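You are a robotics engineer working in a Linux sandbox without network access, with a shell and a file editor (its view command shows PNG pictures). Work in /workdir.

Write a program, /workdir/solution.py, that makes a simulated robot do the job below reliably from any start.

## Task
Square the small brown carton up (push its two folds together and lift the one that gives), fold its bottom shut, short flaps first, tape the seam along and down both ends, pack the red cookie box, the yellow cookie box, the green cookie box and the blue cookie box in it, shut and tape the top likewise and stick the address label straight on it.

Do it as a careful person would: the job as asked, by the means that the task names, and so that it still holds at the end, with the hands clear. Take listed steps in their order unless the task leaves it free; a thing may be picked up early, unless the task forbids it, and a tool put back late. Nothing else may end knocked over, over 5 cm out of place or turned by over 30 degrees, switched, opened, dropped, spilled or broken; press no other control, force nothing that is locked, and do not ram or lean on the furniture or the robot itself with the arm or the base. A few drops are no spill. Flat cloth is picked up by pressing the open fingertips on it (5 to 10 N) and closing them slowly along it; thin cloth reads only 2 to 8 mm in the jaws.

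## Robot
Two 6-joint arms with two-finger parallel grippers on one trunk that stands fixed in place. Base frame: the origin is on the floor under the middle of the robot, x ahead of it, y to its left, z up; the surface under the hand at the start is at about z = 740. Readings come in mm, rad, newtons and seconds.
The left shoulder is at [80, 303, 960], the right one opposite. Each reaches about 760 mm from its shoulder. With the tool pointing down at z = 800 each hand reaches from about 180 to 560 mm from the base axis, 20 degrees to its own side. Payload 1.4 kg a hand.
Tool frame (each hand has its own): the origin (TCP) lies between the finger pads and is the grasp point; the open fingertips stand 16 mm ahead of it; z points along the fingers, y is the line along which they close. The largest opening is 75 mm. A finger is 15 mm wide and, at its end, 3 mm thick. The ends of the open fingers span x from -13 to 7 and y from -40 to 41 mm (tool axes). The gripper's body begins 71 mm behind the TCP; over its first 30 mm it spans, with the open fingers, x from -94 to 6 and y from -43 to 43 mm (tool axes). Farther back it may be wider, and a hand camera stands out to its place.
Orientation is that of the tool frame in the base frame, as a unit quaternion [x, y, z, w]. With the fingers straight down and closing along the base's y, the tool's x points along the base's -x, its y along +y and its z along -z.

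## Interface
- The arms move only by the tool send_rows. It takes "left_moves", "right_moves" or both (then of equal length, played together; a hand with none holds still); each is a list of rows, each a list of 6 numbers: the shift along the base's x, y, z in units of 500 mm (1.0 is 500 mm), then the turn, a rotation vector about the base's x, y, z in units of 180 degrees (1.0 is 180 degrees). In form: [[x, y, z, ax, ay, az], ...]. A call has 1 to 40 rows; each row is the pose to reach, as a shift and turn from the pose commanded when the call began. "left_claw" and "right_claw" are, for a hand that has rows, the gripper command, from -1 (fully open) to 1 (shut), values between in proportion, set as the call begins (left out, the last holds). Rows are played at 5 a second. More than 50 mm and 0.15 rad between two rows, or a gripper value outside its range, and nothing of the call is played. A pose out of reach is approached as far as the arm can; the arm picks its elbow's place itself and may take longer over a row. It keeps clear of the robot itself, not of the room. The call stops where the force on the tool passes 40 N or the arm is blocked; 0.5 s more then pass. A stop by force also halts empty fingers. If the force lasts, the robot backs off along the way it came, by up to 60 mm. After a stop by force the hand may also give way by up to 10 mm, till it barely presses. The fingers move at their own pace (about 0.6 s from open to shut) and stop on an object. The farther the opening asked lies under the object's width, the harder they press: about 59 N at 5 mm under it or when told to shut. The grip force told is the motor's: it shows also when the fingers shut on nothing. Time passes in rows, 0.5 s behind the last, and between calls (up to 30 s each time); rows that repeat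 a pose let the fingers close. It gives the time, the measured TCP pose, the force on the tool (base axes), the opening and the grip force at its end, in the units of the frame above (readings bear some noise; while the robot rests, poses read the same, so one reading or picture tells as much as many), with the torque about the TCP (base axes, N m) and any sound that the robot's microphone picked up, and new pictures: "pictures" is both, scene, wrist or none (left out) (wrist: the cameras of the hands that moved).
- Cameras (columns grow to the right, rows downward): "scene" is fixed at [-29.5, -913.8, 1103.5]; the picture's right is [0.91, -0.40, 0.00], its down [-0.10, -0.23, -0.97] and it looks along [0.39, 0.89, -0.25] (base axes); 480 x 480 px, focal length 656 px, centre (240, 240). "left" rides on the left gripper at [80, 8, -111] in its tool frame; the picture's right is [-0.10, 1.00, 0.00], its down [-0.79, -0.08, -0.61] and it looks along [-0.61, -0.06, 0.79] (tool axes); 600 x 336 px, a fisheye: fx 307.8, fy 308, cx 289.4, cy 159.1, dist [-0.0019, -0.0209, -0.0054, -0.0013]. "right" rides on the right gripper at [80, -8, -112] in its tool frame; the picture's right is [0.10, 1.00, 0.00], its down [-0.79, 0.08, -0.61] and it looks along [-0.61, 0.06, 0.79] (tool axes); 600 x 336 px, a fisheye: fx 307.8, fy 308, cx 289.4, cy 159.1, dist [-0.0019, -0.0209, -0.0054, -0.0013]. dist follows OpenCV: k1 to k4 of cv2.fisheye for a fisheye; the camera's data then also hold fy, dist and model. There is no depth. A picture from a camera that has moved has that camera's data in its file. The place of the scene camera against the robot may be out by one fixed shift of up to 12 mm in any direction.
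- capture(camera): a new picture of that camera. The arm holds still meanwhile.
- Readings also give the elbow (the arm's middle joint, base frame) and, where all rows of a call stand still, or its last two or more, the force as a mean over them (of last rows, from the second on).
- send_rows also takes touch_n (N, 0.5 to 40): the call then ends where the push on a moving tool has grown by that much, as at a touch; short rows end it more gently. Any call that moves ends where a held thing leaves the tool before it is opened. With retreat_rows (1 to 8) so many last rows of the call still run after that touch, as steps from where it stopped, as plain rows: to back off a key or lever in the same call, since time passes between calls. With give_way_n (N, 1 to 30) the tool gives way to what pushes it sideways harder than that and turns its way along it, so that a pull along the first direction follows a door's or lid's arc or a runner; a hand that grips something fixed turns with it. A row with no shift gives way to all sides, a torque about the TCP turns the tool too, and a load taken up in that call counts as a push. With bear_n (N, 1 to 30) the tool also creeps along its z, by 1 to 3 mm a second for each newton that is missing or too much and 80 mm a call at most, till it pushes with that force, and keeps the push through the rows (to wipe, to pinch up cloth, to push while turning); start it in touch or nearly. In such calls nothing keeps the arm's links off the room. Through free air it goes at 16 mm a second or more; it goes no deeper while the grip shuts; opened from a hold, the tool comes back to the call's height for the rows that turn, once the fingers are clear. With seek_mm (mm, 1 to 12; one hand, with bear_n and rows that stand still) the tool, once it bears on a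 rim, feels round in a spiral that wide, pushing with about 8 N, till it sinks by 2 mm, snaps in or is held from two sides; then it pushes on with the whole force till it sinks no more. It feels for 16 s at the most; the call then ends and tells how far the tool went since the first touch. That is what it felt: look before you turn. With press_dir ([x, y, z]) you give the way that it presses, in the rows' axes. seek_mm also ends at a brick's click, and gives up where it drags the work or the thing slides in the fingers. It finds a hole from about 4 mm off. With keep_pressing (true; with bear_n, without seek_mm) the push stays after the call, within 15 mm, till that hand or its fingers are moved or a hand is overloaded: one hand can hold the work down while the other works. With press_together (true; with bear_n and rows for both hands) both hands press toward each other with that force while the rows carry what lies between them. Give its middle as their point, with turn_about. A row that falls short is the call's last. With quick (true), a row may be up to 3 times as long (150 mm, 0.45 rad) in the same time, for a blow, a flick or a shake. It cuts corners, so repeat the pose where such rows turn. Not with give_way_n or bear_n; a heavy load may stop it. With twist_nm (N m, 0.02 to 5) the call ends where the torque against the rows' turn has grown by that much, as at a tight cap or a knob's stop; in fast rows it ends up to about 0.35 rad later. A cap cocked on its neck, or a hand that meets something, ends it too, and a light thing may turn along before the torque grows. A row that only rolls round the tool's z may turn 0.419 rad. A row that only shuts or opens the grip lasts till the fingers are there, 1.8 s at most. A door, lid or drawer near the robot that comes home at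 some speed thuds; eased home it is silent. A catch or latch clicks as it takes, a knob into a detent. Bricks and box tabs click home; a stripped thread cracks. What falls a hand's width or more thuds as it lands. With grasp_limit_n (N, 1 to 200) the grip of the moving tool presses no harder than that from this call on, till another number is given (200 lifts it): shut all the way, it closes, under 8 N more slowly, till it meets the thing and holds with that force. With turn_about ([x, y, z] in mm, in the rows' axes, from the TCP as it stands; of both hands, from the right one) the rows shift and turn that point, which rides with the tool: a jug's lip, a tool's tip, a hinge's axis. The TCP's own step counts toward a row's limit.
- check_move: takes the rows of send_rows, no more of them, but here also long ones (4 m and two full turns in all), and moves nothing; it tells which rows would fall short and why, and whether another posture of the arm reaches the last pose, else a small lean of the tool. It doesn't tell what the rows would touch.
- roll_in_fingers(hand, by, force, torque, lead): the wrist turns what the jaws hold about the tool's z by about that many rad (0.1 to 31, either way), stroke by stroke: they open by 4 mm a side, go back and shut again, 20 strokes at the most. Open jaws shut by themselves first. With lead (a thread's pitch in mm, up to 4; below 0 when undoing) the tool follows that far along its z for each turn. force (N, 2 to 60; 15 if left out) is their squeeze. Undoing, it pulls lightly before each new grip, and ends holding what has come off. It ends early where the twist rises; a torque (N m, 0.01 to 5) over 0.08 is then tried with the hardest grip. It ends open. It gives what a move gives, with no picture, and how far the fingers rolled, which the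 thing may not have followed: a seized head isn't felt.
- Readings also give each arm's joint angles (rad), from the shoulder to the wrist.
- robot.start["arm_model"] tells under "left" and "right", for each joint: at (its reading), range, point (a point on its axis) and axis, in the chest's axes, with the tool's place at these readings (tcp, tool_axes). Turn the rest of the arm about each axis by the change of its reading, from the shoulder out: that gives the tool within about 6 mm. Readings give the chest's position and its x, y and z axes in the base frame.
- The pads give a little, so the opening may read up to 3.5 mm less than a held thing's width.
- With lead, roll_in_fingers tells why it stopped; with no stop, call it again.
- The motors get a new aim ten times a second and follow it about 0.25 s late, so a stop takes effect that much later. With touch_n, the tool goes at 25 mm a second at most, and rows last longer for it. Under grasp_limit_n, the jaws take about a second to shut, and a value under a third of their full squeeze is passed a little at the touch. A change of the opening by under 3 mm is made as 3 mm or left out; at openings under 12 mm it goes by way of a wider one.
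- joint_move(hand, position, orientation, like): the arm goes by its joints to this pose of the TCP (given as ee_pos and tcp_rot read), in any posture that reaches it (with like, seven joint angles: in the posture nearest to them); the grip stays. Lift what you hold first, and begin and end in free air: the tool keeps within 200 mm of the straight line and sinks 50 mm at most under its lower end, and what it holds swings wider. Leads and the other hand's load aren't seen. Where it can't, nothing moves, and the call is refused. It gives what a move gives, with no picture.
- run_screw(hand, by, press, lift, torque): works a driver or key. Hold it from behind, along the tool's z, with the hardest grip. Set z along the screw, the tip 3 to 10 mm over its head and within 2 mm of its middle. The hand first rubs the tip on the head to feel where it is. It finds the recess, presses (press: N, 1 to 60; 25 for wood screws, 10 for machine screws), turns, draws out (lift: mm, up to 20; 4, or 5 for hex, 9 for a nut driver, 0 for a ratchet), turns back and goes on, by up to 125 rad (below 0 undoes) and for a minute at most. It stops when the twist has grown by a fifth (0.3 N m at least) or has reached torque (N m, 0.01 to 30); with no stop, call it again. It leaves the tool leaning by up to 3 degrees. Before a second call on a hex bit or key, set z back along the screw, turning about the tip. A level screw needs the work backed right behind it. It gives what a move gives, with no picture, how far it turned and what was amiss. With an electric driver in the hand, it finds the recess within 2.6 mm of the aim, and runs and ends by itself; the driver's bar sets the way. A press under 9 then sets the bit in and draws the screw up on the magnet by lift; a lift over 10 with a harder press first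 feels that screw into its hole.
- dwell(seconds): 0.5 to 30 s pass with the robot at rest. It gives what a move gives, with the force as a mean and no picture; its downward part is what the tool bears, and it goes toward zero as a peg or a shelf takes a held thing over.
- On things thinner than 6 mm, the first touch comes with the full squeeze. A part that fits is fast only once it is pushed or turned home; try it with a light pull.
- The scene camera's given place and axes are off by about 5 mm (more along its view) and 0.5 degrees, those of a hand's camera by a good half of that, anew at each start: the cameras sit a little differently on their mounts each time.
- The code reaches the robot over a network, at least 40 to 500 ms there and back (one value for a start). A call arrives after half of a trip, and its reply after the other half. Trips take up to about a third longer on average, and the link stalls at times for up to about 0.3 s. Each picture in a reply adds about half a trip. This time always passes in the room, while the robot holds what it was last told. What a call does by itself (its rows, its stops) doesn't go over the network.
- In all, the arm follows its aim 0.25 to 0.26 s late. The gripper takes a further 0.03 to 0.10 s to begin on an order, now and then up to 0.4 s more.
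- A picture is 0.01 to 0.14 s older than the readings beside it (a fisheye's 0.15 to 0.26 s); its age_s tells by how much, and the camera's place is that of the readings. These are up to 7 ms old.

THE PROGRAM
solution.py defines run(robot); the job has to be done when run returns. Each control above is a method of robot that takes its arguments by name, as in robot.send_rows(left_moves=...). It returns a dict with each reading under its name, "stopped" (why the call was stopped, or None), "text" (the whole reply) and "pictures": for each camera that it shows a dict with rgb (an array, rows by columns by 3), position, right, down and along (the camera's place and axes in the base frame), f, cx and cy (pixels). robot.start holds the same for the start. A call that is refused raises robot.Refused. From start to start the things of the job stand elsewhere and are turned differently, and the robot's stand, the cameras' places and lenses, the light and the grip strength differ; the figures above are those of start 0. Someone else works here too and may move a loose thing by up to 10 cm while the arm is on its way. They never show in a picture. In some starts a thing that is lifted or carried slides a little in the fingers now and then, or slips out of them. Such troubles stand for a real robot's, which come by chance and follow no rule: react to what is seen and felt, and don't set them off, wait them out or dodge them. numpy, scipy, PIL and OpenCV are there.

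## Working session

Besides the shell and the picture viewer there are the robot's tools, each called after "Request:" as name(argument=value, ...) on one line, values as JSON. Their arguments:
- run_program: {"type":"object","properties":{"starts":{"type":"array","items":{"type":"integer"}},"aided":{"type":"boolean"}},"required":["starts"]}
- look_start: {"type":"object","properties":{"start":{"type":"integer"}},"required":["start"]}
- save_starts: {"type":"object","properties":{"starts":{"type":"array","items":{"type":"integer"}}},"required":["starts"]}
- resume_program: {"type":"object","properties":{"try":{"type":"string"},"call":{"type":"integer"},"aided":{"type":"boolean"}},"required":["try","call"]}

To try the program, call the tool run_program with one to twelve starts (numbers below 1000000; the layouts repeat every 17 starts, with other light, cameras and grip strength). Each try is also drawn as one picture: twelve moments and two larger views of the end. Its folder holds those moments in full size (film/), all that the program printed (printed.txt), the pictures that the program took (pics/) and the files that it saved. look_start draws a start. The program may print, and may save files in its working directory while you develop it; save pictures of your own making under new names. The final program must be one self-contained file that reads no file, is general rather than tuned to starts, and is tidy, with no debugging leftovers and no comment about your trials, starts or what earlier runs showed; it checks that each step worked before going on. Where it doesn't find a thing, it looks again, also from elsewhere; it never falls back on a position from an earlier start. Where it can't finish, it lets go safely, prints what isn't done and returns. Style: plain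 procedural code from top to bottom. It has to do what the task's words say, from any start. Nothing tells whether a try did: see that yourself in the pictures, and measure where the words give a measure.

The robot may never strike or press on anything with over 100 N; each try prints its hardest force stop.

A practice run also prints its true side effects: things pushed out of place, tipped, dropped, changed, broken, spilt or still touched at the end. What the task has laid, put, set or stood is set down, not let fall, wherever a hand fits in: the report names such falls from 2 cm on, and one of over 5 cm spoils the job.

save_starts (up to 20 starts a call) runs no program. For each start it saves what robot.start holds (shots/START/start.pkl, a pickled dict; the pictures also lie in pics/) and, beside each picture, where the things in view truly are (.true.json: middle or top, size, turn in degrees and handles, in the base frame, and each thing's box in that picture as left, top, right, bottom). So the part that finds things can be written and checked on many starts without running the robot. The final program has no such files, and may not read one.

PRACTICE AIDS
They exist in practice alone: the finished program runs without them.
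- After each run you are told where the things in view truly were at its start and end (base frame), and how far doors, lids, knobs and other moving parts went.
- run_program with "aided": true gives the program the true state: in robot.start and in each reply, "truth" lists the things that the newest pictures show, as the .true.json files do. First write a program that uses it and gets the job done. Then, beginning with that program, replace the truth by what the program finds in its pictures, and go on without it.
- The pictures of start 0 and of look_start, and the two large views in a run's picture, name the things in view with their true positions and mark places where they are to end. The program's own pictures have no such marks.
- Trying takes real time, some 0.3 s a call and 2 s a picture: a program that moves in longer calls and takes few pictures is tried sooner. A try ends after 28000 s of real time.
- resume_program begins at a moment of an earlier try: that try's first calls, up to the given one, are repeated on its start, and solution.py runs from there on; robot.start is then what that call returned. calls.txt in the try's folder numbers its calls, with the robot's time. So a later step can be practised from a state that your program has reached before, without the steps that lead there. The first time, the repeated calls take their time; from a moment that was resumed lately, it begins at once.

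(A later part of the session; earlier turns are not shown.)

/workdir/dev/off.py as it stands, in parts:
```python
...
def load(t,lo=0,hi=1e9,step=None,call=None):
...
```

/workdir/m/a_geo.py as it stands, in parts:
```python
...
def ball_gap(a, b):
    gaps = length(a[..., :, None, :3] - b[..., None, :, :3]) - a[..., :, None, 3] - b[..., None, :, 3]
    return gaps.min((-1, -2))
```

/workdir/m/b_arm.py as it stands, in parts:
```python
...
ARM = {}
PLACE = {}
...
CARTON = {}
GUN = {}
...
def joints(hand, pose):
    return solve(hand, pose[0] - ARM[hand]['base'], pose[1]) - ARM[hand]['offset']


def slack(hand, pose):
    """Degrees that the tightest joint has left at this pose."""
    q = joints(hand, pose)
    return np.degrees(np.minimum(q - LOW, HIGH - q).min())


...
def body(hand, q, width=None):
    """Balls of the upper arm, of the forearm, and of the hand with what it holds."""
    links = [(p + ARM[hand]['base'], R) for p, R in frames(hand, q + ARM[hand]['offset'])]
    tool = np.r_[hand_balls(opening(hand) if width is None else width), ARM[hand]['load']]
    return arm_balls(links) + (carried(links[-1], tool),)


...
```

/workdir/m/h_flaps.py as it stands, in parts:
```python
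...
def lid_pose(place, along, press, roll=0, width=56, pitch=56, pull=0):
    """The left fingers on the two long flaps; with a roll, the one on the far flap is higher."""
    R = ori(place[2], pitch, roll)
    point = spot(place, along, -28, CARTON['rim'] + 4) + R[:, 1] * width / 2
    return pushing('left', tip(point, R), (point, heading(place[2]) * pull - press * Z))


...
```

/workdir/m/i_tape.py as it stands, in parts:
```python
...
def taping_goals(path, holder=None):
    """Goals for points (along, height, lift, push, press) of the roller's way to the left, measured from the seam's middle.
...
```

```bash
cd /workdir && cat m/c_eye.py m/d_find.py; cat tools/mk.py; cat tools/s tools/l tools/end tools/o; cat dev/off.py; ls dev
```

```text
# ---------------------------------------------------------------- seeing

# Hue, half its range and least saturation, in the plane of log(red / green) and log(green / blue).
TINTS = {'brown': (62, 35, .2), 'tape': (58, 15, .6), 'red': (0, 32, .33), 'yellow': (85, 16, .48),
         'green': (135, 37, .24), 'blue': (225, 40, .22)}


def ramp(x):
    return np.clip(.5 + x, 0, 1).astype(np.float32)


def project(view, points):
    """Pixels of points given in the camera's axes; far outside the picture for those it cannot see."""
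    r = np.hypot(points[..., 0], points[..., 1]) + 1e-9
    angle = np.arctan2(r, points[..., 2])
    bent = np.where(angle < 1.3, angle * np.polyval(np.r_[view['dist'][::-1], 1], angle ** 2), 9) / r
    return points[..., :2] * bent[..., None] * (view['f'], view['fy']) + (view['cx'] - .5, view['cy'] - .5)


def eye(view):
    """True pose of the camera that took a view."""
    p, R = pose_at(view['hand'], view['q'])
    mount = ARM[view['hand']]['mount']
    return p + R @ (view['seat'][0] + mount[:3]), R @ rotation(mount[3:]) @ view['seat'][1]


def pixels(view, points):
    p, R = eye(view)
    return project(view, (points - p) @ R)


def sample(plane, at):
    return map_coordinates(plane, [at[..., 1], at[..., 0]], order=1)


def develop(hand, picture):
    """A view: the picture split into colour shares, with a mask of where the robot does not hide the scene."""
    q = read_joints(hand)
    p, R = frames(hand, q)[-1]
    seat = (picture['position'] - p) @ R, R.T @ axes(vec(*picture['along']), vec(*picture['right']))
    view = dict(picture, hand=hand, q=q, seat=seat)
    rgb = cv2.GaussianBlur(picture['rgb'].astype(np.float32), (0, 0), .7)
    hidden = (cv2.blur(rgb.max(2), (5, 5)) < 14).astype(np.uint8)
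    plate = np.array([(x, y, z) for x in (-75, 7) for y in (-43, 43) for z in (-70, -88)])
    for corners in (finger_points(opening(hand), 1), finger_points(opening(hand), -1), plate):
        lines = np.linspace(corners[:, None], corners[None], 5).reshape(-1, 3)
        at = project(view, (lines - seat[0]) @ seat[1])
        cv2.fillConvexPoly(hidden, cv2.convexHull(at.astype(np.int32)), 1)
    p, R = eye(view)
    for ball in np.concatenate(body(OTHER[hand], read_joints(OTHER[hand])) + (carried(where(hand), ARM[hand]['load']),)):
        centre = (ball[:3] - p) @ R
        cv2.circle(hidden, project(view, centre).astype(int).tolist(), int(view['f'] * (ball[3] + 6) / length(centre)), 1, -1)
    view['open'] = 1 - cv2.dilate(hidden, np.ones((15, 15), np.uint8)).astype(np.float32)
    tint = -np.diff(np.log(rgb + 4), axis=2)
    dull = (length(tint) < .35) & (view['open'] > 0)
    light = np.log(rgb.mean(2) + 4)
    cast, level = (.7 * np.median(tint[dull], 0), np.percentile(light[dull], 60)) if dull.sum() > 3000 else (0, 4.8)
    hue, saturation = yaw_of((tint - cast).T).T, length(tint - cast)
    for name, (middle, width, least) in TINTS.items():
        view[name] = ramp((width - np.abs(wrap(hue - middle))) / 6) * ramp((saturation - least) / .2)
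    view.update(grey=ramp((.22 - saturation) / .2), pale=ramp((light - level + .2) / .5), light=light)
    return view


def look(hand):
    return develop(hand, ask('capture', camera=hand)['pictures'][hand])


def viewpoints(hand, target, wish, spread, room=30):
    """Joint angles, well clear of everything, that put the camera near the point wish with the target in sight."""
    dice = np.random.default_rng(0)
    found = []
    for at in wish + dice.normal(0, spread, (500, 3)) * dice.uniform(.2, 1, (500, 1)):
        ray = ry(-dice.uniform(18, 27)) @ rx(dice.uniform(-18, 18))
        R = axes(target - at, dice.normal(size=3)) @ ray.T
        q = joints(hand, (at - R @ vec(80, 0, -112), R))
        if np.minimum(q - LOW, HIGH - q).min() > .1:
            found.append(np.r_[q, length(at - wish)])
    found = np.array(found).reshape(-1, 7)
    found = found[clearance(hand, found[:, :6], 75) > room]
    return found[:, :6], found[:, 6]


def look_from(hand, target, offset, spread=60):
    """Views of the target from about this offset: one, or none if the arm cannot get there."""
    qs, miss = viewpoints(hand, target, target + offset, spread)
    cost = miss + 25 * length(qs - read_joints(hand))
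    for q in qs[np.argsort(cost)[:3]]:
        if route(hand, joints(hand, aim(hand)), q, 75, 12):
            travel(hand, pose_at(hand, q), jaw=None if ARM[hand]['holds'] else 75, hold=1)
            return [look(hand)]
    return []


def first_hit(origin, points, boxes):
    """For the rays from origin through the points: the first box met (-1 for none), and how far along (1 = the point)."""
    reach = np.full((len(boxes) + 1, len(points)), 1e9)
    for k, (centre, R, half) in enumerate(boxes):
        start, step = (origin - centre) @ R, (points - origin) @ R + 1e-9
        a, b = (-half - start) / step, (half - start) / step
        near, far = np.minimum(a, b).max(1), np.maximum(a, b).min(1)
        reach[k + 1] = np.where((near < far) & (near > 0), near, np.inf)
    return reach.argmin(0) - 1, reach.min(0)


def edge_marks(boxes):
    """Points every 7 mm along the edges of boxes: box number, place in the box and the edge's axis."""
    marks = []
    for k, (_, _, half) in enumerate(boxes):
        for axis in np.flatnonzero(half > 8):
            for s in np.linspace(-1, 1, int(half[axis] / 3.5) + 2)[1:-1]:
                marks += [(k, *np.roll((s, a, b), axis), axis) for a in (-1, 1) for b in (-1, 1)]
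    return np.array(marks)


def mark_points(boxes, marks):
    centre, R, half = (np.array(part)[marks[:, 0].astype(int)] for part in zip(*boxes))
    along = R[np.arange(len(R)), :, marks[:, 4].astype(int)]
    return centre + np.einsum('nij,nj->ni', R, marks[:, 1:4] * half), along


def find_outline(view, colour, boxes, others, marks, search):
    """Pair the marks on the boxes' outline with the nearby edge of that colour in the view.

    Gives the marks that found an edge, its pixels, its normals, and how many marks were in sight.
    """
    p, _ = eye(view)
    points, along = mark_points(boxes, marks)
    aside = unit(np.cross(along, points - p)) * .4
    hits = [first_hit(p, points + s * aside, boxes + others)[0] for s in (1, -1)]
    plus, minus = [(hit >= 0) & (hit < len(boxes)) for hit in hits]
    at = pixels(view, points)
    keep = (plus != minus) & (sample(view['open'], at) > .99)
    marks, points, along, aside, at = (v[keep] for v in (marks, points, along, aside * np.where(plus, -1, 1)[:, None], at))
    normal = unit(pixels(view, points + along) - at) @ [[0, 1], [-1, 0]]
    normal *= np.sign(((pixels(view, points + aside) - at) * normal).sum(1))[:, None]
    steps = np.arange(-search - 3, search + 3.1, .5)
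    line = at[:, None] + normal[:, None] * steps[:, None]
    share, seen = sample(view[colour], line), sample(view['open'], line) > .99
    drop = (share[:, :-12] + share[:, 3:-9] - share[:, 9:-3] - share[:, 12:]) / 2 * seen[:, :-12] * seen[:, 12:]
    steps = steps[6:-6]
    best = (drop * (1 - .3 * np.abs(steps) / search)).argmax(1)
    peak = drop[np.arange(len(drop)), best]
    weight = np.maximum(drop - .6 * peak[:, None], 0) * (np.abs(steps - steps[best, None]) < 3) + 1e-9
    edge = at + normal * (weight @ steps / weight.sum(1))[:, None]
    good = peak > .5
    return marks[good], edge[good], normal[good], len(good)


def fit(views, colour, shape, start, spread, cover, searches=(22, 12, 6, 4)):
    """Fit the numbers x of shape(x), a list of boxes, to the outline of a colour in the views.

    cover(x) lists the boxes that may hide them. Gives x and the share of the outline in sight
    that was found where it should be.
    """
    x = start = vec(*start)
    marks = edge_marks(shape(x))
    for search in searches:
        boxes = shape(x)
        found = [find_outline(view, colour, boxes, cover(x), marks, search) for view in views]

        def misses(x):
            boxes = shape(x)
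            return np.concatenate([((pixels(view, mark_points(boxes, m)[0]) - edge) * normal).sum(1)
                                   for view, (m, edge, normal, _) in zip(views, found)])

        def cost(x):
            miss = misses(x)
            return np.r_[miss / (1 + (6 * miss / search) ** 2) ** .35, 4 * (x - start) / spread]

        x = least_squares(cost, x, x_scale=spread, max_nfev=6).x
    show_fit(views, shape(x), found)  #D
    return x, (np.abs(misses(x)) < search / 2).sum() / max(sum(f[3] for f in found), 20)


def locate(views, pattern, centre, radius, yaws):
    """Best place for a pattern, and its score from -1 to 1.

    Each part of the pattern is (colour, height, weight, along, across, length, width): a patch that has
    the colour or, with a negative weight, lacks it.
    """
    cell = 4
    half = int(max(np.hypot(abs(u) + a / 2, abs(n) + b / 2) for *_, u, n, a, b in pattern) / cell) + 2
    steps = np.arange(-radius // cell - half, radius // cell + half + 1) * cell
    grid = np.stack(np.meshgrid(centre[0] + steps, centre[1] + steps, [TABLE], indexing='ij'), -1)[:, :, 0]
    rays = [eye(view)[0] - grid for view in views]
    weights = [(300 ** 2 * ray[..., 2] / length(ray) ** 3).astype(np.float32) ** 2 for ray in rays]
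    votes = {}
    for height in {part[1] for part in pattern}:
        at = [pixels(view, grid + Z * height).astype(np.float32) for view in views]
        seen = [cv2.remap(view['open'], a, None, cv2.INTER_LINEAR) * w for view, a, w in zip(views, at, weights)]
        for colour in {part[0] for part in pattern if part[1] == height}:
            shares = [cv2.remap(view[colour], a, None, cv2.INTER_LINEAR) for view, a in zip(views, at)]
            votes[colour, height] = sum((2 * share - 1) * s for share, s in zip(shares, seen)) / (sum(seen) + .003)
    best = (None, -2)
    for yaw in yaws:
        kernels = {key: np.zeros((2 * half + 1,) * 2, np.float32) for key in votes}
        for colour, height, weight, u, n, a, b in pattern:
            patch = np.stack(np.mgrid[u - a / 2 + 1:u + a / 2:2, n - b / 2 + 1:n + b / 2:2], -1).reshape(-1, 2)
            index = np.round(patch @ rz(yaw)[:2, :2].T / cell).astype(int) + half
            np.add.at(kernels[colour, height], tuple(index.T), weight / len(patch))
        score = sum(cv2.matchTemplate(votes[key], kernels[key], cv2.TM_CCORR) for key in votes)
        i, j = np.unravel_index(score.argmax(), score.shape)
        if score[i, j] > best[1]:
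            best = vec(*grid[i + half, j + half, :2], yaw), score[i, j]
    return best[0], best[1] / sum(abs(part[2]) for part in pattern)


# ---------------------------------------------------------------- finding the things

COOKIES = ('red', 'yellow', 'green', 'blue')
SURE = .42


def flat_carton(place):
    """Boxes of the flat carton; the place is its middle, and its yaw points to the fold that gives."""
    boxes = [block(place, (u, 0, z), size) for u, z, size in (
        (-75, 1.5, (194, 250, 3)), (75, 9.7, (194, 250, 3)), (-75, 3, (200, 100, 6)), (75, 8.2, (200, 100, 6)))]
    return boxes + [(spot(place, u, 0, z), rz(place[2]) @ ry(-2), vec(72, 122, 1.5)) for u, z in ((-100, 7.1), (100, 4.1))]


def leaflet(place):
    """The leaning leaflet with its prop; the place is its middle, and its yaw points to its back."""
    return [(spot(place, 0, 0, 133), rz(place[2]) @ ry(36), vec(6, 215, 168)), block(place, (50, 0, 65), (100, 430, 130))]


def blocks(*parts):
    return lambda place: [block(place, centre, size) for centre, size in parts]


def red_of_gun(place):
    hub = [(spot(place, 35, 8, 55), rz(place[2] + yaw), vec(36.5, 15.1, 1)) for yaw in range(0, 180, 45)]
    return hub + [block(place, (-91, -18, 29), (124, 22, 26))]


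# How each thing looks: a pattern of patches to locate it, the colour and shape to fit, its other parts, its bulk.
KINDS = {
    'flat': dict(pattern=[('brown', 8, 2, 0, 0, 350, 250)] + [('brown', 8, -.2, 195 * s, 0, 30, 250) for s in (1, -1)]
                 + [('brown', 8, -.2, 0, 145 * s, 350, 30) for s in (1, -1)],
                 colour='brown', shape=flat_carton, rest=blocks(), bulk=blocks(((0, 0, 6), (350, 250, 12)))),
    'gun': dict(pattern=[('red', 35, 2, -91, -18, 120, 20), ('red', 56, 2, 35, 8, 52, 52), ('red', 35, -.3, -175, -18, 20, 20)]
                + [('brown', 56, .3, 35 + u, 8 + n, 14, 14) for u, n in ((46, 0), (-46, 0), (0, 46), (0, -46))],
                colour='red', shape=red_of_gun, rest=blocks(((28, 8, 27), (124, 90, 53))),
                bulk=blocks(((-88, -18, 22), (132, 26, 44)), ((30, 8, 29), (122, 112, 58)), ((118, -35, 29), (72, 60, 58)))),
    'label': dict(pattern=[('pale', 75, 3, 0, 0, 112, 74), ('pale', 75, -1, 71, 0, 22, 110)]
                  + [('pale', 75, -1, 14, 49 * s, 88, 16) for s in (1, -1)] + [('grey', 75, 1, 26, 0, 116, 116)],
                  colour='pale', shape=blocks(((0, 0, 75), (114, 76, .2))), rest=blocks(),
                  bulk=blocks(((26, 0, 37), (118, 120, 75)), ((0, 0, 75), (114, 76, 2)))),
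    'leaflet': dict(pattern=[('brown', z, w, u, n, 30, b) for z, u, row in ((190, 41, (155, 50, -55, -160)), (115, -13, (155, 50, -55)),
                                                                          (40, -68, (102, -104)))
                             for middle in row for w, n, b in ((1, middle, 50), (-.4, middle - 55, 16), (-.4, middle + 55, 16))],
                    bulk=leaflet),
    **{name: dict(pattern=[('grey', 38, 1.5, 0, 0, 44, 26)] + [(name, 38, 1, u, n, 10, 14) for u in (-28, 28) for n in (-18, 18)]
                  + [('brown', 38, .4, 39 * s, 0, 4, 48) for s in (1, -1)]
                  + [(name, 38, -.4, 0, 34 * s, 60, 8) for s in (1, -1)],
                  colour=name, shape=blocks(((0, 0, 19), (70, 54, 38))),
                  rest=blocks(((38.6, 0, 19), (7, 54, 38)), ((-38.6, 0, 19), (7, 54, 38))),
                  bulk=blocks(((0, 0, 19), (84, 54, 38)))) for name in COOKIES},
}


def put(name, place):
    PLACE[name] = vec(place[0], place[1], wrap(place[2]))
    SOLID[name] = KINDS[name]['bulk'](place)


def around(name):
    """Boxes of all other things."""
    return [box for other in set(SOLID) - {name, 'table', 'unknown', 'wall'} for box in SOLID[other]]


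def confirm(name, views, place):
    """Fit a thing to the views from about this place and note where it is; False if it does not show."""
    kind = {'spread': (10, 10, 10), 'searches': (22, 12, 6, 4), **KINDS[name]}
    share = 1
    if 'shape' in kind:
        place, share = fit(views, kind['colour'], kind['shape'], np.r_[place, 0][:len(kind['spread'])], vec(*kind['spread']),
                           lambda x: kind['rest'](x) + around(name), kind['searches'])
    log(name, place, share, miss(name, place))  #D
    if share > SURE:
        put(name, place)
    return share > SURE


def find(name, views, centre, radius, yaws=range(0, 360, 5)):
    place, score = locate(views, KINDS[name]['pattern'], centre, radius, yaws)
    if score < .45 - .25 * (name == 'carton'): log('weak', name, place, score)  #D
    return score > KINDS[name].get('least', .2) and confirm(name, views, place)


def calibrate(views, place):
    """Find the joint offsets and camera mounts with which all views agree on the flat carton."""
    def shape(x):
        for hand, part in zip(HANDS, x[3:].reshape(2, -1)):
            q = solve(hand, vec(350, 300 * SIDE[hand], 850), DOWN)
            base = frames(hand, q)[-1][0] - frames(hand, q + part[:6])[-1][0] + part[12:]
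            ARM[hand].update(offset=part[:6].copy(), mount=part[6:12].copy(), base=base)
        return flat_carton(x)

    per_arm = np.r_[np.radians([.7, .7, .7, 2.5, 2.5, 2.5]), 2, 2, 2, np.radians([.3, .3, .3]), 2.5, 2.5, 2.5]
    x, share = fit(views, 'brown', shape, np.r_[place, np.zeros(30)], np.r_[30, 30, 8, per_arm, per_arm],
                   lambda x: SOLID['trunk'], (45, 25, 12, 6, 4))
    shape(x)
    for hand in HANDS:
        ARM[hand]['aim'] = where(hand) + (0,)
    return x[:3], share


def right_way_round(views, place):
    """The flat carton's place or its half turn, whichever has the dark slots between the upper flaps."""
    def slot_light(place):
        points = np.array([[spot(place, u, s * n, 10) for u in range(-33, -16, 2)] for s in (1, -1) for n in range(58, 118, 6)])
        lines = np.concatenate([sample(view['light'], at)[sample(view['open'], at).min(1) > .99]
                                for view in views for at in [pixels(view, points)]])
        return (lines.min(1) - lines.max(1)).sum() / (len(lines) + 1)

    return min((place, place + (0, 0, 180)), key=slot_light)


def sweep(hand):
    """Views of this hand's side of the table from high up."""
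    views = []
    for swing, reach, yaw in ((25, 270, 95), (25, 270, 25), (-5, 260, -5), (-5, 400, -5), (-35, 400, -35), (-45, 280, -45)):
        travel(hand, (shoulder(hand) + heading(SIDE[hand] * swing) * reach + Z * 5, ori(SIDE[hand] * yaw)), jaw=75, hold=1)
        views.append(look(hand))
    return views


def sight(name, yaws=range(0, 360, 5), hands=HANDS):
    """Look at a thing again with a free hand: from near by, from elsewhere and at last all over the table."""
    hands = [hand for hand in hands if not ARM[hand]['holds']]
    target = spot(PLACE[name], up=KINDS[name].get('top', 0) * .6)
    hand = min(hands, key=lambda h: length(target - shoulder(h)))
    views = []
    for turn in (0, 60, -60):
        views += look_from(hand, target, heading(yaw_of(shoulder(hand) - target) + turn) * 130 + Z * 300)
        if views and find(name, views, target, 150, yaws):
            return PLACE[name]
    for hand in hands:
        if OTHER[hand] in hands:
            travel(OTHER[hand], home(OTHER[hand]))
        for x, y in ((300, 430), (520, 350), (520, 80), (330, 120)):
            views += look_from(hand, vec(x, y * SIDE[hand], TABLE), vec(-100, 0, 330))
    if find(name, views, (400, 50), 640, yaws):
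        return PLACE[name]
    raise RuntimeError(f'the {name} was not found')


def survey():
    """Look the table over, calibrate both arms on the flat carton and note where everything lies."""
    SOLID['unknown'] = [block((0, 0, 0), (0, 0, 45), (3000, 3000, 90))]
    SOLID['unknown'] += [leaflet((*heading(yaw)[:2] * 620, yaw))[0] for yaw in (-20, 15, 50)]
    SOLID['wall'] = [block((0, 0, 0), (0, 800 * s, 500), (3000, 400, 1000)) for s in (1, -1)]
    views = []
    for hand in reversed(HANDS):
        travel(OTHER[hand], home(OTHER[hand]))
        views += sweep(hand)
    place, score = locate(views, KINDS['flat']['pattern'], (400, 100), 320, range(0, 180, 4))
    if score < .3:
        raise RuntimeError('the flat carton was not found')
    middle = spot(place)
    for hand in HANDS:
        qs = np.concatenate([viewpoints(hand, middle, middle + heading(yaw) * 150 + Z * 290, 70)[0] for yaw in range(0, 360, 72)])
        chosen = [read_joints(hand)]
        for _ in range(9):
            chosen.append(qs[length((qs[:, None] - chosen) * (1, 1, 1, 1, 1, .5)).min(1).argmax()])
        for q in sorted(chosen[1:], key=lambda q: q[5]):
            if route(hand, joints(hand, aim(hand)), q, 75, 20):
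                travel(hand, pose_at(hand, q), hold=1)
                views.append(look(hand))
        travel(hand, home(hand))
    place, share = calibrate(views, right_way_round(views, calibrate(views, place)[0]))
    log('cal', place, share, miss('flat', place))  #D
    for h in HANDS: log(h, np.degrees(ARM[h]['offset']), ARM[h]['base'], ARM[h]['mount'][:3], np.degrees(ARM[h]['mount'][3:]))  #D
    put('flat', place)
    for name in ('leaflet', 'gun', 'label') + COOKIES:
        PLACE[name] = place
        if not find(name, views, (400, 50), 640):
            sight(name)
    del SOLID['unknown']
    mark_table()


def mark_table():
    """Note the part of the table that may be used: it runs along the leaflet, from the label's end to the left."""
    points = np.array([spot(place) - spot(PLACE['leaflet']) for place in PLACE.values()]) @ rz(PLACE['leaflet'][2])
    depth, right = 30 - points[:, 0].min(), points[:, 1].min()
    ROOM['top'] = block(PLACE['leaflet'], (-depth / 2, right + 470, 0), (depth, 1020, 2000))
    GUN['home'] = PLACE['gun']


def on_table(place):
    return -box_distance(spot(place), ROOM['top'])


# mk.py [try=090_start0 step=3] [stop=5] [probe=file] | final
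import sys,glob,pickle,zlib,base64
o=dict(a.split('=') for a in sys.argv[1:] if '=' in a)
src=''.join(open(f).read() for f in sorted(glob.glob('/workdir/m/*.py')))
if 'final' in sys.argv:
    src=''.join(l for l in src.splitlines(True) if not l.rstrip().endswith('#D')).rstrip()+'\n'
else:
    res='None'
    if 'try' in o:
        b=pickle.load(open(f"/workdir/runs/{o['try']}/state.pkl",'rb'))[0]; b=b[int(o['step'])] if 'step' in o else zlib.decompress(b[-1-int(o['call'])])
        res=repr(base64.b64encode(zlib.compress(b)).decode()); print('resume',o['try'],'call',pickle.loads(b)['n'])
    src+=open('/workdir/dev/dev.py').read().replace('RESUME_DATA',res).replace('OPTIONS',repr({k:int(v) for k,v in o.items() if k in ('stop','first')}))
    if 'probe' in o: src+=open('/workdir/dev/'+o['probe']+'.py').read()
compile(src,'solution.py','exec'); open('/workdir/solution.py','w').write(src)
#!/bin/bash
# s TRY: steps, oddities and failures
grep -E '==|FAIL|!|weak|lag|Error|NO WAY|REACH|low slack (left|right) -' /workdir/runs/$1/log.txt | grep -v 'heard: \(rip\|snap\)' | sed -E 's/== ([0-9]+) .*/=\1/' | cut -c1-${W:-130} | tr '\n' ';' | sed 's/; *#/; #/g' | cut -c1-${N:-1800}; echo
#!/bin/bash
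# l TRY FROM [TO]: log lines of calls FROM..TO
awk -v a=${2:-0} -v b=${3:-9999} '{n=substr($1,2)+0} (substr($1,1,1)!="#"||(n>=a&&n<=b))' /workdir/runs/$1/log.txt | cut -c1-${W:-170} | head -${N:-50}
#!/usr/bin/env python3
# end TRY...: last scene picture, zoomed
import sys,glob,cv2,numpy as np
ims=[cv2.resize(cv2.imread(sorted(glob.glob(f'/workdir/runs/{t}/film/*'))[-1])[150:400,180:480],None,fx=2,fy=2,interpolation=cv2.INTER_CUBIC) for t in sys.argv[1:]]
c=min(len(ims),3); ims+=[ims[0]*0]*(-len(ims)%c)
im=np.vstack([np.hstack(ims[i:i+c]) for i in range(0,len(ims),c)]); s=min(1,1400/im.shape[1])
cv2.imwrite('/workdir/view/a.png',cv2.resize((255*(im/255.)**.7).astype(np.uint8),None,fx=s,fy=s,interpolation=cv2.INTER_AREA))
#!/bin/bash
# run an offline script with capped output
python3 ${1:-/tmp/a.py} 2>&1 | cut -c1-${W:-190} | head -${N:-45}
# offline use: exec(open('/workdir/dev/off.py').read())
import glob,pickle,time,sys,os
for _f in sorted(glob.glob('/workdir/m/*.py')): exec(compile(open(_f).read(),_f,'exec'))
np.set_printoptions(precision=1, suppress=True, linewidth=190)
exec(compile(open('/workdir/dev/dev.py').read().replace('RESUME_DATA','None').replace('OPTIONS','{}'),'dev.py','exec'))
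DEV['off']=True
class _R: pass
def setup(s=0):
    r=_R(); r.start=pickle.load(open(f'/workdir/shots/{s}/start.pkl','rb')); begin(r)
setup()
def mont(ims,c=2,s=1,out='/workdir/view/a.png'):
    ims=[cv2.resize(np.ascontiguousarray(i if i.ndim==3 else np.dstack([np.clip(i*255,0,255)]*3)).astype(np.uint8),None,fx=s,fy=s,interpolation=cv2.INTER_AREA) for i in ims]
    ims+=[ims[0]*0]*(-len(ims)%c)
    cv2.imwrite(out,np.vstack([np.hstack(ims[i:i+c]) for i in range(0,len(ims),c)])[...,::-1])
def dq(h,pose): return np.degrees(joints(h,pose)).round()
def load(t,lo=0,hi=1e9,step=None,call=None):
    saved,raw,st=pickle.load(open(glob.glob(f'/workdir/runs/{t}/state.pkl')[-1],'rb'))
    if step is not None: st=pickle.loads(saved[step])
    if call is not None: st=pickle.loads(zlib.decompress(saved[-1-call]))
    DEV['T']=st.get('T',{})
    for k,v in STORES().items(): v.clear(); v.update(st.get(k,{}))
    if 'carton' in PLACE: set_carton()
    out=[]
    for n,h,p,now,T in raw:
        if lo<=n<=hi:
            NOW.update(now); v=develop(h,dict(p,rgb=cv2.imdecode(p['rgb'],1))); v.update(n=n,T=T); out.append(v); DEV['T']=T
    return out
class Dry:
    "a robot that does exactly what it is told"
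    def send_rows(self,**a):
        r={k:v for k,v in NOW.items() if k.startswith(('left_','right_','t'))}; r.update(stopped=None,text='')
        for h in HANDS:
            if h+'_moves' in a:
                p,R,_=ARM[h]['sent']; row=np.array(a[h+'_moves'][-1]); p=p+row[:3]*500; R=rotation(row[3:]*np.pi)@R
                r[h+'_ee_pos']=p; r[h+'_tcp_rot']=Rotation.from_matrix(R).as_quat()
                if h in DEV['lastpose']: r[h+'_joint angles']=np.insert(joints(h,DEV['lastpose'][h]),2,0)
            if h+'_claw' in a: r[h+'_opening']=max((1-a[h+'_claw'])*37.5,DEV.get('held',2))
        o=[]
        for h,L in DEV['track'].items():
            q=np.array([joints(h,p) for p in L]); w=r[h+'_opening']; names=list(SOLID)+['arm']
            g={k:round(float(clearance(h,q,w,[x for x in names if x!=k]).min())) for k in names}
            if len(DEV['track'])==2: g['arm']=round(min(float(ball_gap(*[np.concatenate(body(k,joints(k,DEV['track'][k][i]),r[k+'_opening'])) for k in HANDS]))-25 for i in range(len(L))))
            m=np.degrees(np.minimum(q-LOW,HIGH-q).min(0)); g={k:v for k,v in g.items() if v<DEV.get('thr',15) and k not in DEV.get('mute',())}
            if m.min()<DEV.get('sthr',12) or g: o.append('%s J%d:%.0f %s'%(h[0],m.argmin()+1,m.min(),' '.join('%s=%d'%x for x in g.items())))
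        DEV['track']={}
        if o:
            f=[f for f in traceback.extract_stack() if '/m/' in f.filename and 'b_arm' not in f.filename]
            print('  ',f and '%s:%d'%(f[-1].name,f[-1].lineno),' | '.join(o))
        return r
def dry(**k):
    global watch
    ROBOT['link']=Dry(); DEV.update(dry=True,track={},lastpose={},**k)
    def watch(h,pose): DEV['track'].setdefault(h,[]).append(pose); DEV['lastpose'][h]=pose
    for h in HANDS: NOW[h+'_joint angles']=np.insert(joints(h,aim(h)),2,0)
def scene(s,leaf=(680,50,0)):
    sys.path.insert(0,'/workdir/tools'); from lay import layout
    setup(); T=layout(s)
    for c in COOKIES: t=T[c+' cookie box']; put(c,(*t['centre'][:2],t['yaw']))
    t=T.get('red tape gun',dict(centre=(400,-270),yaw=8)); put('gun',(*t['centre'][:2],t['yaw'])); GUN['home']=PLACE['gun']
    t=T['address label']; put('label',(*t['centre'][:2],t['yaw']+90)); put('leaflet',leaf)
    t=T.get('small brown carton',dict(centre=(430,80),yaw=-90)); put('flat',(*spot((*t['centre'][:2],t['yaw']),75)[:2],t['yaw']))
    SOLID['wall']=[block((0,0,0),(0,800*s,500),(3000,400,1000)) for s in (1,-1)]
    mark_table()
    for h in HANDS: ARM[h].update(aim=home(h)+(0,),sent=home(h)+(0,))
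d1.py
dev.py
off.py
p.py
```

```bash
cd /workdir && cat m/j_pack.py m/k_label.py; cat dev/dev.py; cat dev/p.py
```

```text
# ---------------------------------------------------------------- turning the carton over and packing it

# Fingertips along, across and above the carton's middle, and the hand's roll, on the way down to a near or far corner.
WAYS_IN = {NEAR: ((28, 0, 219, 14), (42, -11, 140, 2), (50, -18, 90, 0), (52, -21, 60, 0), (53, -22, 32, 0)),
           FAR: ((28, 8, 219, 14), (42, 24, 140, 15), (50, 35, 90, 17), (52, 40, 62, 17), (53, 41, 42, 17))}
PACKING_PLACE = vec(362, 88, -124)


def squeezing(place, height, turn, half, force=0):
    """Both hands' shut fingers nearly level against the end walls, rolled by turn."""
    poses = {}
    for hand in HANDS:
        inward = heading(place[2]) * SIDE[hand]
        z = unit(inward + .22 * heading(place[2] + 90) - .19 * Z)
        point = spot(place, up=height) - inward * half
        R = rotation(-SIDE[hand] * z * np.radians(turn)) @ axes(z, -Z)
        poses[hand] = pushing(hand, tip(point, R), (point, force * inward))
    return poses


def turn_over():
    """Squeeze the carton between both hands, roll it over in the air and stand it on its taped bottom."""
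    place, end = sight_carton('right'), vec(425, 0, -90)
    for hand, pose in squeezing(place, 105, 105, 135).items():
        travel(hand, pose, jaw=0)
    move(squeezing(place, 105, 105, 108), step=6, hold=1)
    move(squeezing(place, 105, 105, 105, 8), step=1, hold=3)
    state('squeezed')  #D
    move(squeezing(end, 163, 105, 105, 8), step=12, hold=1)
    state('lifted')  #D
    if length(behind(where('left'), -16)[0] - behind(where('right'), -16)[0]) < 190:
        raise RuntimeError('the carton slid from between the hands')
    move(*[squeezing(end, 163, turn, 105, 8) for turn in range(75, -76, -30)], step=12, turn=5, hold=1)
    state('rolled')  #D
    move(squeezing(end, 70, -75, 105, 8), step=8, hold=2)
    state('down')  #D
    move(squeezing(end, 70, -75, 108), squeezing(end, 80, -75, 135), step=4)
    CARTON.update(rim=103, folds=[0, 0, 0, 0])
    set_carton(end)
    for hand in HANDS:
        travel(hand, home(hand))


def packing_poses(end, row):
    """The way down into the corner between two walls; the camera passes over the flap at that end."""
    place = felt_place('right')
    return [tip(spot(place, along if end == RIGHT else -along, across, up), rz(place[2]) @ rx(roll) @ ori(180 - end, PACK_PITCH))
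            for along, across, up, roll in WAYS_IN[row]]


def put_in(name, end, row):
    """Take a cookie box, lower it into a corner of the carton and let go; False if it got lost on the way."""
    if not take_cookie('left', name, next(packing_grips(name, PLACE[name], 4)), packing_poses(end, row)[0]):
        return False
    poses = packing_poses(end, row)
    with suppress(Slipped):
        go('left', *poses[1:], step=14, turn=4, hold=2)
    log(name, truth(name)); state('in')  #D
    grip('left', 61)
    drop_load('left')
    go('left', *[pose for pose in poses[:0:-1] if pose[0][2] > aim('left')[0][2]], poses[0], step=14, turn=4, hold=1)
    score = locate([look('left')], KINDS[name]['pattern'], poses[-1][0], 32, PLACE['carton'][2] + vec(-10, 0, 10))[1]
    log(name, truth(name), score); state('out')  #D
    return True


def pack():
    """Draw the carton to where the left hand reaches both its ends, and put the cookie boxes in."""
    corners = [(LEFT, NEAR), (LEFT, FAR), (RIGHT, NEAR), (RIGHT, FAR)]
    for _ in range(20):
        name = max((name for name in COOKIES if name in SOLID), key=lambda name: packable(name, PLACE[name], 4))
        if not ARM['right']['holds']:
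            make_way('left')
            sight_carton('right')
            hold_flap('right', FAR, 50)
            drag_carton('right', PACKING_PLACE)
            sight_carton('left')
        elif not packable(name, PLACE[name], 4):
            rearrange(name, lambda place, margin: packable(name, place, 4 + margin / 4))
        elif put_in(name, *corners[0]):
            del corners[0]
            if not corners:
                return
    raise RuntimeError(f'the {name} cookie box could not be packed')


# ---------------------------------------------------------------- the label

def label_pose(hand, point, yaw, slope, seat=(0, 0, 0)):
    """Pose that pinches the label's free end at this point; the label runs on toward the yaw and slopes down.

    seat is how the label is shifted and turned in the fingers.
    """
    R = rz(yaw) @ ry(slope)
    return tip(point - R @ vec(*seat[:2], 0), R @ rz(-seat[2]) @ axes(X, -SIDE[hand] * Y))


def peel_label():
    """Pinch the label's free end and peel it off the feeder; gives the hand that did."""
    def pose(hand):
        return label_pose(hand, spot(PLACE['label'], -42, 0, 75), PLACE['label'][2], 40)

    for _ in range(4):
        place = sight('label', PLACE['label'][2] + np.arange(-60, 61, 4))
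        hand = max(HANDS, key=lambda hand: slack(hand, pose(hand)))
        make_way(OTHER[hand])
        travel(hand, above(behind(pose(hand), 40), 30), jaw=44, hold=1)
        if confirm('label', [look(hand)], place):
            go(hand, behind(pose(hand), 30), pose(hand), step=15, hold=2)
            grip(hand, 0)
            go(hand, above(pose(hand), 75), step=8)
            go(hand, above(pose(hand), 130))
            ARM[hand]['load'] = np.array([(x, -12 * SIDE[hand], z, 25) for x in (-20, 20) for z in (55, 95)])
            log('peeled', truth('label'))  #D
            return hand
    raise RuntimeError('the label could not be taken')


def lay_label(hand):
    """Touch the label's hanging end down on the carton, lower the rest and draw the fingers out; False if it is not held."""
    def pose(rise, slope, up=0, back=0):
        place, arm = PLACE['carton'], 97 * heading(rise)
        point = spot(place, SIDE[hand] * (59 - arm[0] - back), -31, CARTON['rim'] + 3 + arm[1] + up)
        return label_pose(hand, point, place[2] + 90 - 90 * SIDE[hand], slope, seat)

    def hanging(x):
        p, R = behind(where(hand), -16)
        R = R @ axes(X, -SIDE[hand] * Y).T @ rz(x[2]) @ ry(x[3])
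        return [(p + R @ vec(42 + x[0], x[1], 0), R, vec(57, 38, .1))]

    seat = vec(0, 0, 0, 11)
    sight_carton(OTHER[hand])
    make_way(OTHER[hand])
    travel(hand, pose(51, 40, 30, -50), hold=1)
    drop_load(hand)
    SOLID['hanging'] = hanging(seat)
    views = look_from(OTHER[hand], hanging(seat)[0][0], vec(0, -110 * SIDE[hand], 220), 40)
    del SOLID['hanging']
    make_way(OTHER[hand])
    if views:
        seat, share = fit(views, 'grey', hanging, seat, vec(4, 4, 5, 2), lambda x: [])
        log('hangs', seat, share, truth('label'), tcarton())  #D
        if share < .25:
            return False
    go(hand, pose(51, 40, 20), *[pose(*point) for point in ((51, 40), (40, 38), (25, 35), (12, 32), (4, 30))], step=6, hold=2)
    go(hand, pose(4, 30, 7, -4), jaw=16, hold=2)
    go(hand, pose(4, 30, 7, 36), step=4)
    go(hand, pose(4, 30, 60, 50))
    log('laid', truth('label'), tcarton())  #D
    return True


def press_label(hand):
    """Press the label down spot by spot."""
    place = PLACE['carton']
    poses = []
    for along in range(-48, 49, 24):
        point = spot(place, along * -SIDE[hand], -31, CARTON['rim'] + 4)
        pose = tip(point, ori(place[2] + 90 - 90 * SIDE[hand], 20))
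        poses += [above(pose, 20), pose] + [pushing(hand, pose, (point, -6 * Z))] * 3 + [above(pose, 20)] * 2
    travel(hand, poses[0], jaw=44)
    go(hand, *poses, step=12)
    travel(hand, home(hand))
    log('pressed', truth('label'), tcarton())  #D


def stick_label():
    for _ in range(3):
        hand = peel_label()
        if lay_label(hand):
            return press_label(hand)
        grip(hand, 75)
    raise RuntimeError('the label did not come along')


import pickle, base64, zlib, time, traceback
np.set_printoptions(precision=1, suppress=True, linewidth=190)
DEV = dict(n=0, T={}, now={}, off=False, fits=[], opt=OPTIONS, resume=RESUME_DATA, saved={}, low={}, views=[], nfit=0)
def fmt(a): return ('%.1f' % a if abs(a) >= 2 else '%.2f' % a) if isinstance(a, (float, np.floating)) else ' '.join(str(a).split()).replace('[ ', '[')
def log(*a):
    s = '#%d ' % DEV['n'] + ' '.join(map(fmt, a))
    if DEV['off']: print(s)
    else: open('log.txt', 'a').write(s + '\n')
def why(h, q, w=None):
    names = list(SOLID) + ['arm']; g = {k: round(float(clearance(h, q, w, [x for x in names if x != k]))) for k in names}
    return {k: v for k, v in sorted(g.items(), key=lambda x: x[1])[:2]}
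def watch(h, pose):
    s = slack(h, pose)
    if s < min(3, DEV['low'].get(h, (9,))[0]): DEV['low'][h] = (s, np.degrees(joints(h, pose)).round())
def show_fit(views, boxes, found):
    ims = []
    for v, (m, e, n, _) in list(zip(views, found))[-(99 if DEV['off'] else 4):]:
        im = v['rgb'].copy(); im[v['open'] < .5] //= 2
        for p in e: cv2.circle(im, np.round(p).astype(int).tolist(), 2, (255, 0, 255), -1)
        for p in pixels(v, mark_points(boxes, m)[0]): cv2.circle(im, np.round(p).astype(int).tolist(), 1, (0, 255, 0), -1)
        ims.append(im)
    DEV['fits'] = ims
    if not DEV['off'] and ims:
        DEV['nfit'] += 1; cv2.imwrite('fit%03d_%02d.jpg' % (DEV['n'], DEV['nfit'] % 100), np.hstack(ims)[..., ::-1])
def _note(r):
    if r.get('truth') is not None:
        DEV['now'] = {t['name'].replace('small brown carton', 'c').replace(' cookie box', '').replace('red tape ', '').replace('address ', '').strip(): {k: v for k, v in t.items() if k != 'box'} for t in r['truth']}; DEV['T'].update(DEV['now'])
_ask = ask
def keep(): DEV['saved'][-DEV['n'] - 1] = zlib.compress(pickle.dumps(dict(STORES(), n=DEV['n'], T=DEV['T'], step=DEV.get('step'))))
def ask(control, **a):
    if not DEV['off']: keep()
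    r = _ask(control, **a); DEV['n'] += 1; _note(r)
    odd = [k + ': ' + str(r[k]) for k in r if not k.startswith(('left_', 'right_', 'chest', 'left joints', 'right joints', 'stop')) and k not in ('t', 'text', 'pictures', 'truth', 'taken')]
    if control == 'check_move': log('?', r['text'][:110])
    elif odd or r['stopped']: log('!', r['stopped'] or '', *odd)
    for h, v in DEV['low'].items(): log('low slack', h, *v)
    DEV['low'] = {}
    return r
_develop = develop
def develop(hand, picture):
    if not DEV['off']: DEV['views'].append((DEV['n'], hand, dict(picture, rgb=cv2.imencode('.png', picture['rgb'])[1]), {k: v for k, v in NOW.items() if k not in ('pictures', 'truth', 'text', 'arm_model')}, dict(DEV['T'])))
    return _develop(hand, picture)
def truth(name):
    t = DEV['T'].get(name)
    return t and '%s%s y%s t%s' % ('' if name in DEV['now'] else '(old)', vec(*t['centre']), t.get('yaw'), t.get('tilt'))
STORES = lambda: {k: v for k, v in globals().items() if k in ('ARM', 'PLACE', 'SOLID', 'CARTON', 'GUN', 'ROOM')}
def run(robot):
    begin(robot); _note(robot.start); first = 0
    if DEV['resume']:
        st = pickle.loads(zlib.decompress(base64.b64decode(DEV['resume'])))
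        for k, v in STORES().items(): v.clear(); v.update(st.get(k, {}))
        if 'carton' in PLACE: set_carton()
        DEV['n'] = st['n']; DEV['T'] = {**st['T'], **DEV['T']}; first = DEV['opt'].get('first', st['step'])
    try:
        for k in range(first, len(STEPS) + 1):
            DEV['step'] = k; DEV['saved'][k] = pickle.dumps(dict(STORES(), n=DEV['n'], T=DEV['T'], step=k))
            if k == len(STEPS) or k == DEV['opt'].get('stop'): print('OK to', k, '#', DEV['n']); break
            log('==', k, STEPS[k][0], 't %.0f cpu %.0f' % (NOW['t'], time.process_time())); STEPS[k][1](*STEPS[k][2:])
        if 'probe' in globals(): probe()
    except Exception as e:
        log(repr(e) + str([(f.name, f.line[:40]) for f in traceback.extract_tb(e.__traceback__)][:0:-1]) if not isinstance(e, RuntimeError) else 'FAIL %s %s' % (e, [f.name for f in traceback.extract_tb(e.__traceback__)][1:])); print('FAIL', k, '#', DEV['n'], str(e)[:100])
    keep(); pickle.dump((DEV['saved'], DEV['views'], STORES()), open('state.pkl', 'wb'))
def tplace(name):
    T = DEV['T']
    if name == 'flat':
        if 'c' not in T: return None
        p = vec(*T['c']['centre'][:2], T['c']['yaw']); return vec(*spot(p, 75)[:2], p[2])
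    if name == 'carton': return tcarton() and vec(*tcarton()[0][:2], tcarton()[1])
    t = T.get({'leaflet': 'carton leaflet'}.get(name, name))
    return t and vec(*t['centre'][:2], t['yaw'] + 90 * (name in ('label', 'leaflet')))
def miss(name, place):
    t = tplace(name)
    if t is None: return ''
    d = place[:3] - t; d[2] = wrap(d[2], 180 if name in COOKIES + ('carton',) else 360); return 'miss ' + fmt(d)
def tcarton():
    T = DEV['T']
    if 'c left wall' not in T or 'c right wall' not in T: return None
    a, b = vec(*T['c left wall']['centre']), vec(*T['c right wall']['centre']); return (a + b) / 2, yaw_of(b - a)
def state(tag='', hands=HANDS):
    T = DEV['now']; o = []
    for h in hands:
        d = where(h)[0] + 16 * where(h)[1][:, 2] - aim(h)[0] - 16 * aim(h)[1][:, 2]
        o.append('%s d%s F%s w%.0f' % (h[0], fmt(d.round().astype(int)), fmt(np.round(NOW[h + '_ft_force']).astype(int)), opening(h)))
    if 'c left wall' in T and 'c right wall' in T: o.append('mid %s y%.0f' % (fmt(tcarton()[0].round().astype(int)), tcarton()[1]))
    if 'c' in T: o.append('t%s' % T['c']['tilt'])
    w = [T[k]['now'] if k != 'c back wall' else 180 - T[k]['now'] for k in ('c left wall', 'c right wall', 'c back wall') if k in T]
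    if w: o.append('th%.0f' % w[0])
    o += [k.split()[1][0].upper() + k.split()[2][0] + '%.0f' % T[k]['now'] for k in sorted(T) if 'flap' in k and abs(T[k]['now']) > 2.5 and (abs(T[k]['now'] - 90) > 2.5 or CARTON.get('rim') == 175 or 'top' in k)]
    if not DEV.get('dry'): log(tag, *o)
def gunstate(tag=''):
    if DEV.get('dry'): return
    p, R = where('right'); G = R @ GUN['grip'][1].T; o = p - G @ GUN['grip'][0]; t = DEV['now'].get('gun'); c = DEV['T']['c inside']
    F = rz(c['yaw'] + 180 * (abs(wrap(c['yaw'] + 90)) < 90)); r = (o + G @ ROLLER - vec(*c['top'][:2], TABLE + CARTON['rim'] + 3)) @ F
    m = tcarton(); T = DEV['now']
    log(tag, 'rol', r.round().astype(int), 'e%.0f ln%.0f y%.0f' % (np.degrees(np.arctan2(-G[2, 0], -G[:, 0] @ F[:, 0])), np.degrees(np.arcsin(G[2, 2])), wrap(yaw_of(G[:, 2] @ F) - 90, 180)),
        'g', t and ((vec(*t['centre']) - o) @ G).round().astype(int), 'F', np.round(NOW['right_ft_force']).astype(int), 'c', m[0][:2].round().astype(int), round(m[1]),
        *[k.split()[1][0].upper() + k.split()[2][0] + '%.0f' % T[k]['now'] for k in sorted(T) if 'flap' in k and abs(T[k]['now']) > 2.5 and abs(T[k]['now'] - 90) > 2.5])
def probe():
    for pitch,roll in ((56,0),(56,5),(47,0),(40,0),(32,0),(24,0)):
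        look('right'); c0=tcarton()[0]; P=vec(*c0[:2],tcarton()[1])
        go('left',lid_pose(P,-50,10,roll,56,pitch),step=6,turn=4,hold=2); look('right'); c0=tcarton()[0]
        go('left',lid_pose(P,-60,10,roll,56,pitch,-7),step=2,hold=4); look('right'); state((pitch,roll,tcarton()[0]-c0),['left'])
        go('left',lid_pose(P,-45,10,roll,56,pitch,5),step=2,hold=4); look('right'); state((pitch,roll,tcarton()[0]-c0),['left'])
```

```bash
cd /workdir && cat > /tmp/a.py <<'E'
exec(open('/workdir/dev/off.py').read())
for t,step in (('117_start7',6),('115_start0',None)):
    try:
        load(t,1e9,step=step) if step else load('113_start0',1e9,step=12)
    except Exception as e: print(e); continue
    GUN.update(lead=np.zeros(3),skew=0); P=PLACE['carton']; print(t,P,CARTON)
    path=[(-125,-52,78,0,0),(-114.5,-12,63,0,0),(-111,11,58,0,0),(-88,11,56,0,0),(-70,11,56,0,0),(-55,11.5,56,0,0),(-55,11.5,62,0,0)]
    G=[g['right'] for g in taping_goals(path)]
    print([round(slack('right',g)) for g in G])
    for along,pitch in ((-50,56),(-50,42),(-60,42),(-70,42),(-60,38),(-70,38),(-80,38)):
        L=lid_pose(P,along,14,0,56,pitch)
        lb=body('left',joints('left',L),56)
        o=[]
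        for g in G:
            rb=body('right',joints('right',g),22)
            n=len(ARM['right']['load'])
            o.append('%d/%d'%(ball_gap(np.concatenate(lb),rb[2][-n:]),ball_gap(np.concatenate(lb),np.concatenate([rb[0],rb[1],rb[2][:-n]]))))
        print(along,pitch,round(slack('left',L)),o)
E
tools/o; ls runs | tail -22 | tr '\n' ' '
```

```text
117_start7 [421.  -19.2 -90.2] {'angle': np.float64(85.88166823777757), 'rim': 175, 'folds': [90, 90, 90, 90]}
[13, 23, 28, 27, 27, 27, 27]
-50 56 38 ['157/129', '112/84', '103/76', '77/53', '60/42', '46/35', '57/49']
-50 42 47 ['132/104', '88/61', '78/57', '52/37', '36/25', '22/19', '33/33']
-60 42 46 ['142/114', '97/70', '88/64', '61/44', '45/31', '31/23', '42/38']
-70 42 46 ['151/123', '106/79', '97/71', '70/49', '54/39', '40/28', '51/45']
-60 38 43 ['135/107', '89/64', '77/59', '47/38', '33/26', '22/19', '35/33']
-70 38 42 ['144/117', '99/73', '87/66', '57/46', '41/32', '30/24', '44/39']
-80 38 42 ['154/126', '107/81', '97/74', '66/52', '50/40', '38/29', '54/46']
12
103_start0 104_start0 105_start0 106_start0 107_start0 108_start0 108_start4 109_start0 110_start0 111_start0 112_start0 113_start0 114_start0 115_start0 116_start0 117_start1 117_start3 117_start4 117_start5 117_start6 117_start7 118_start7 
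```

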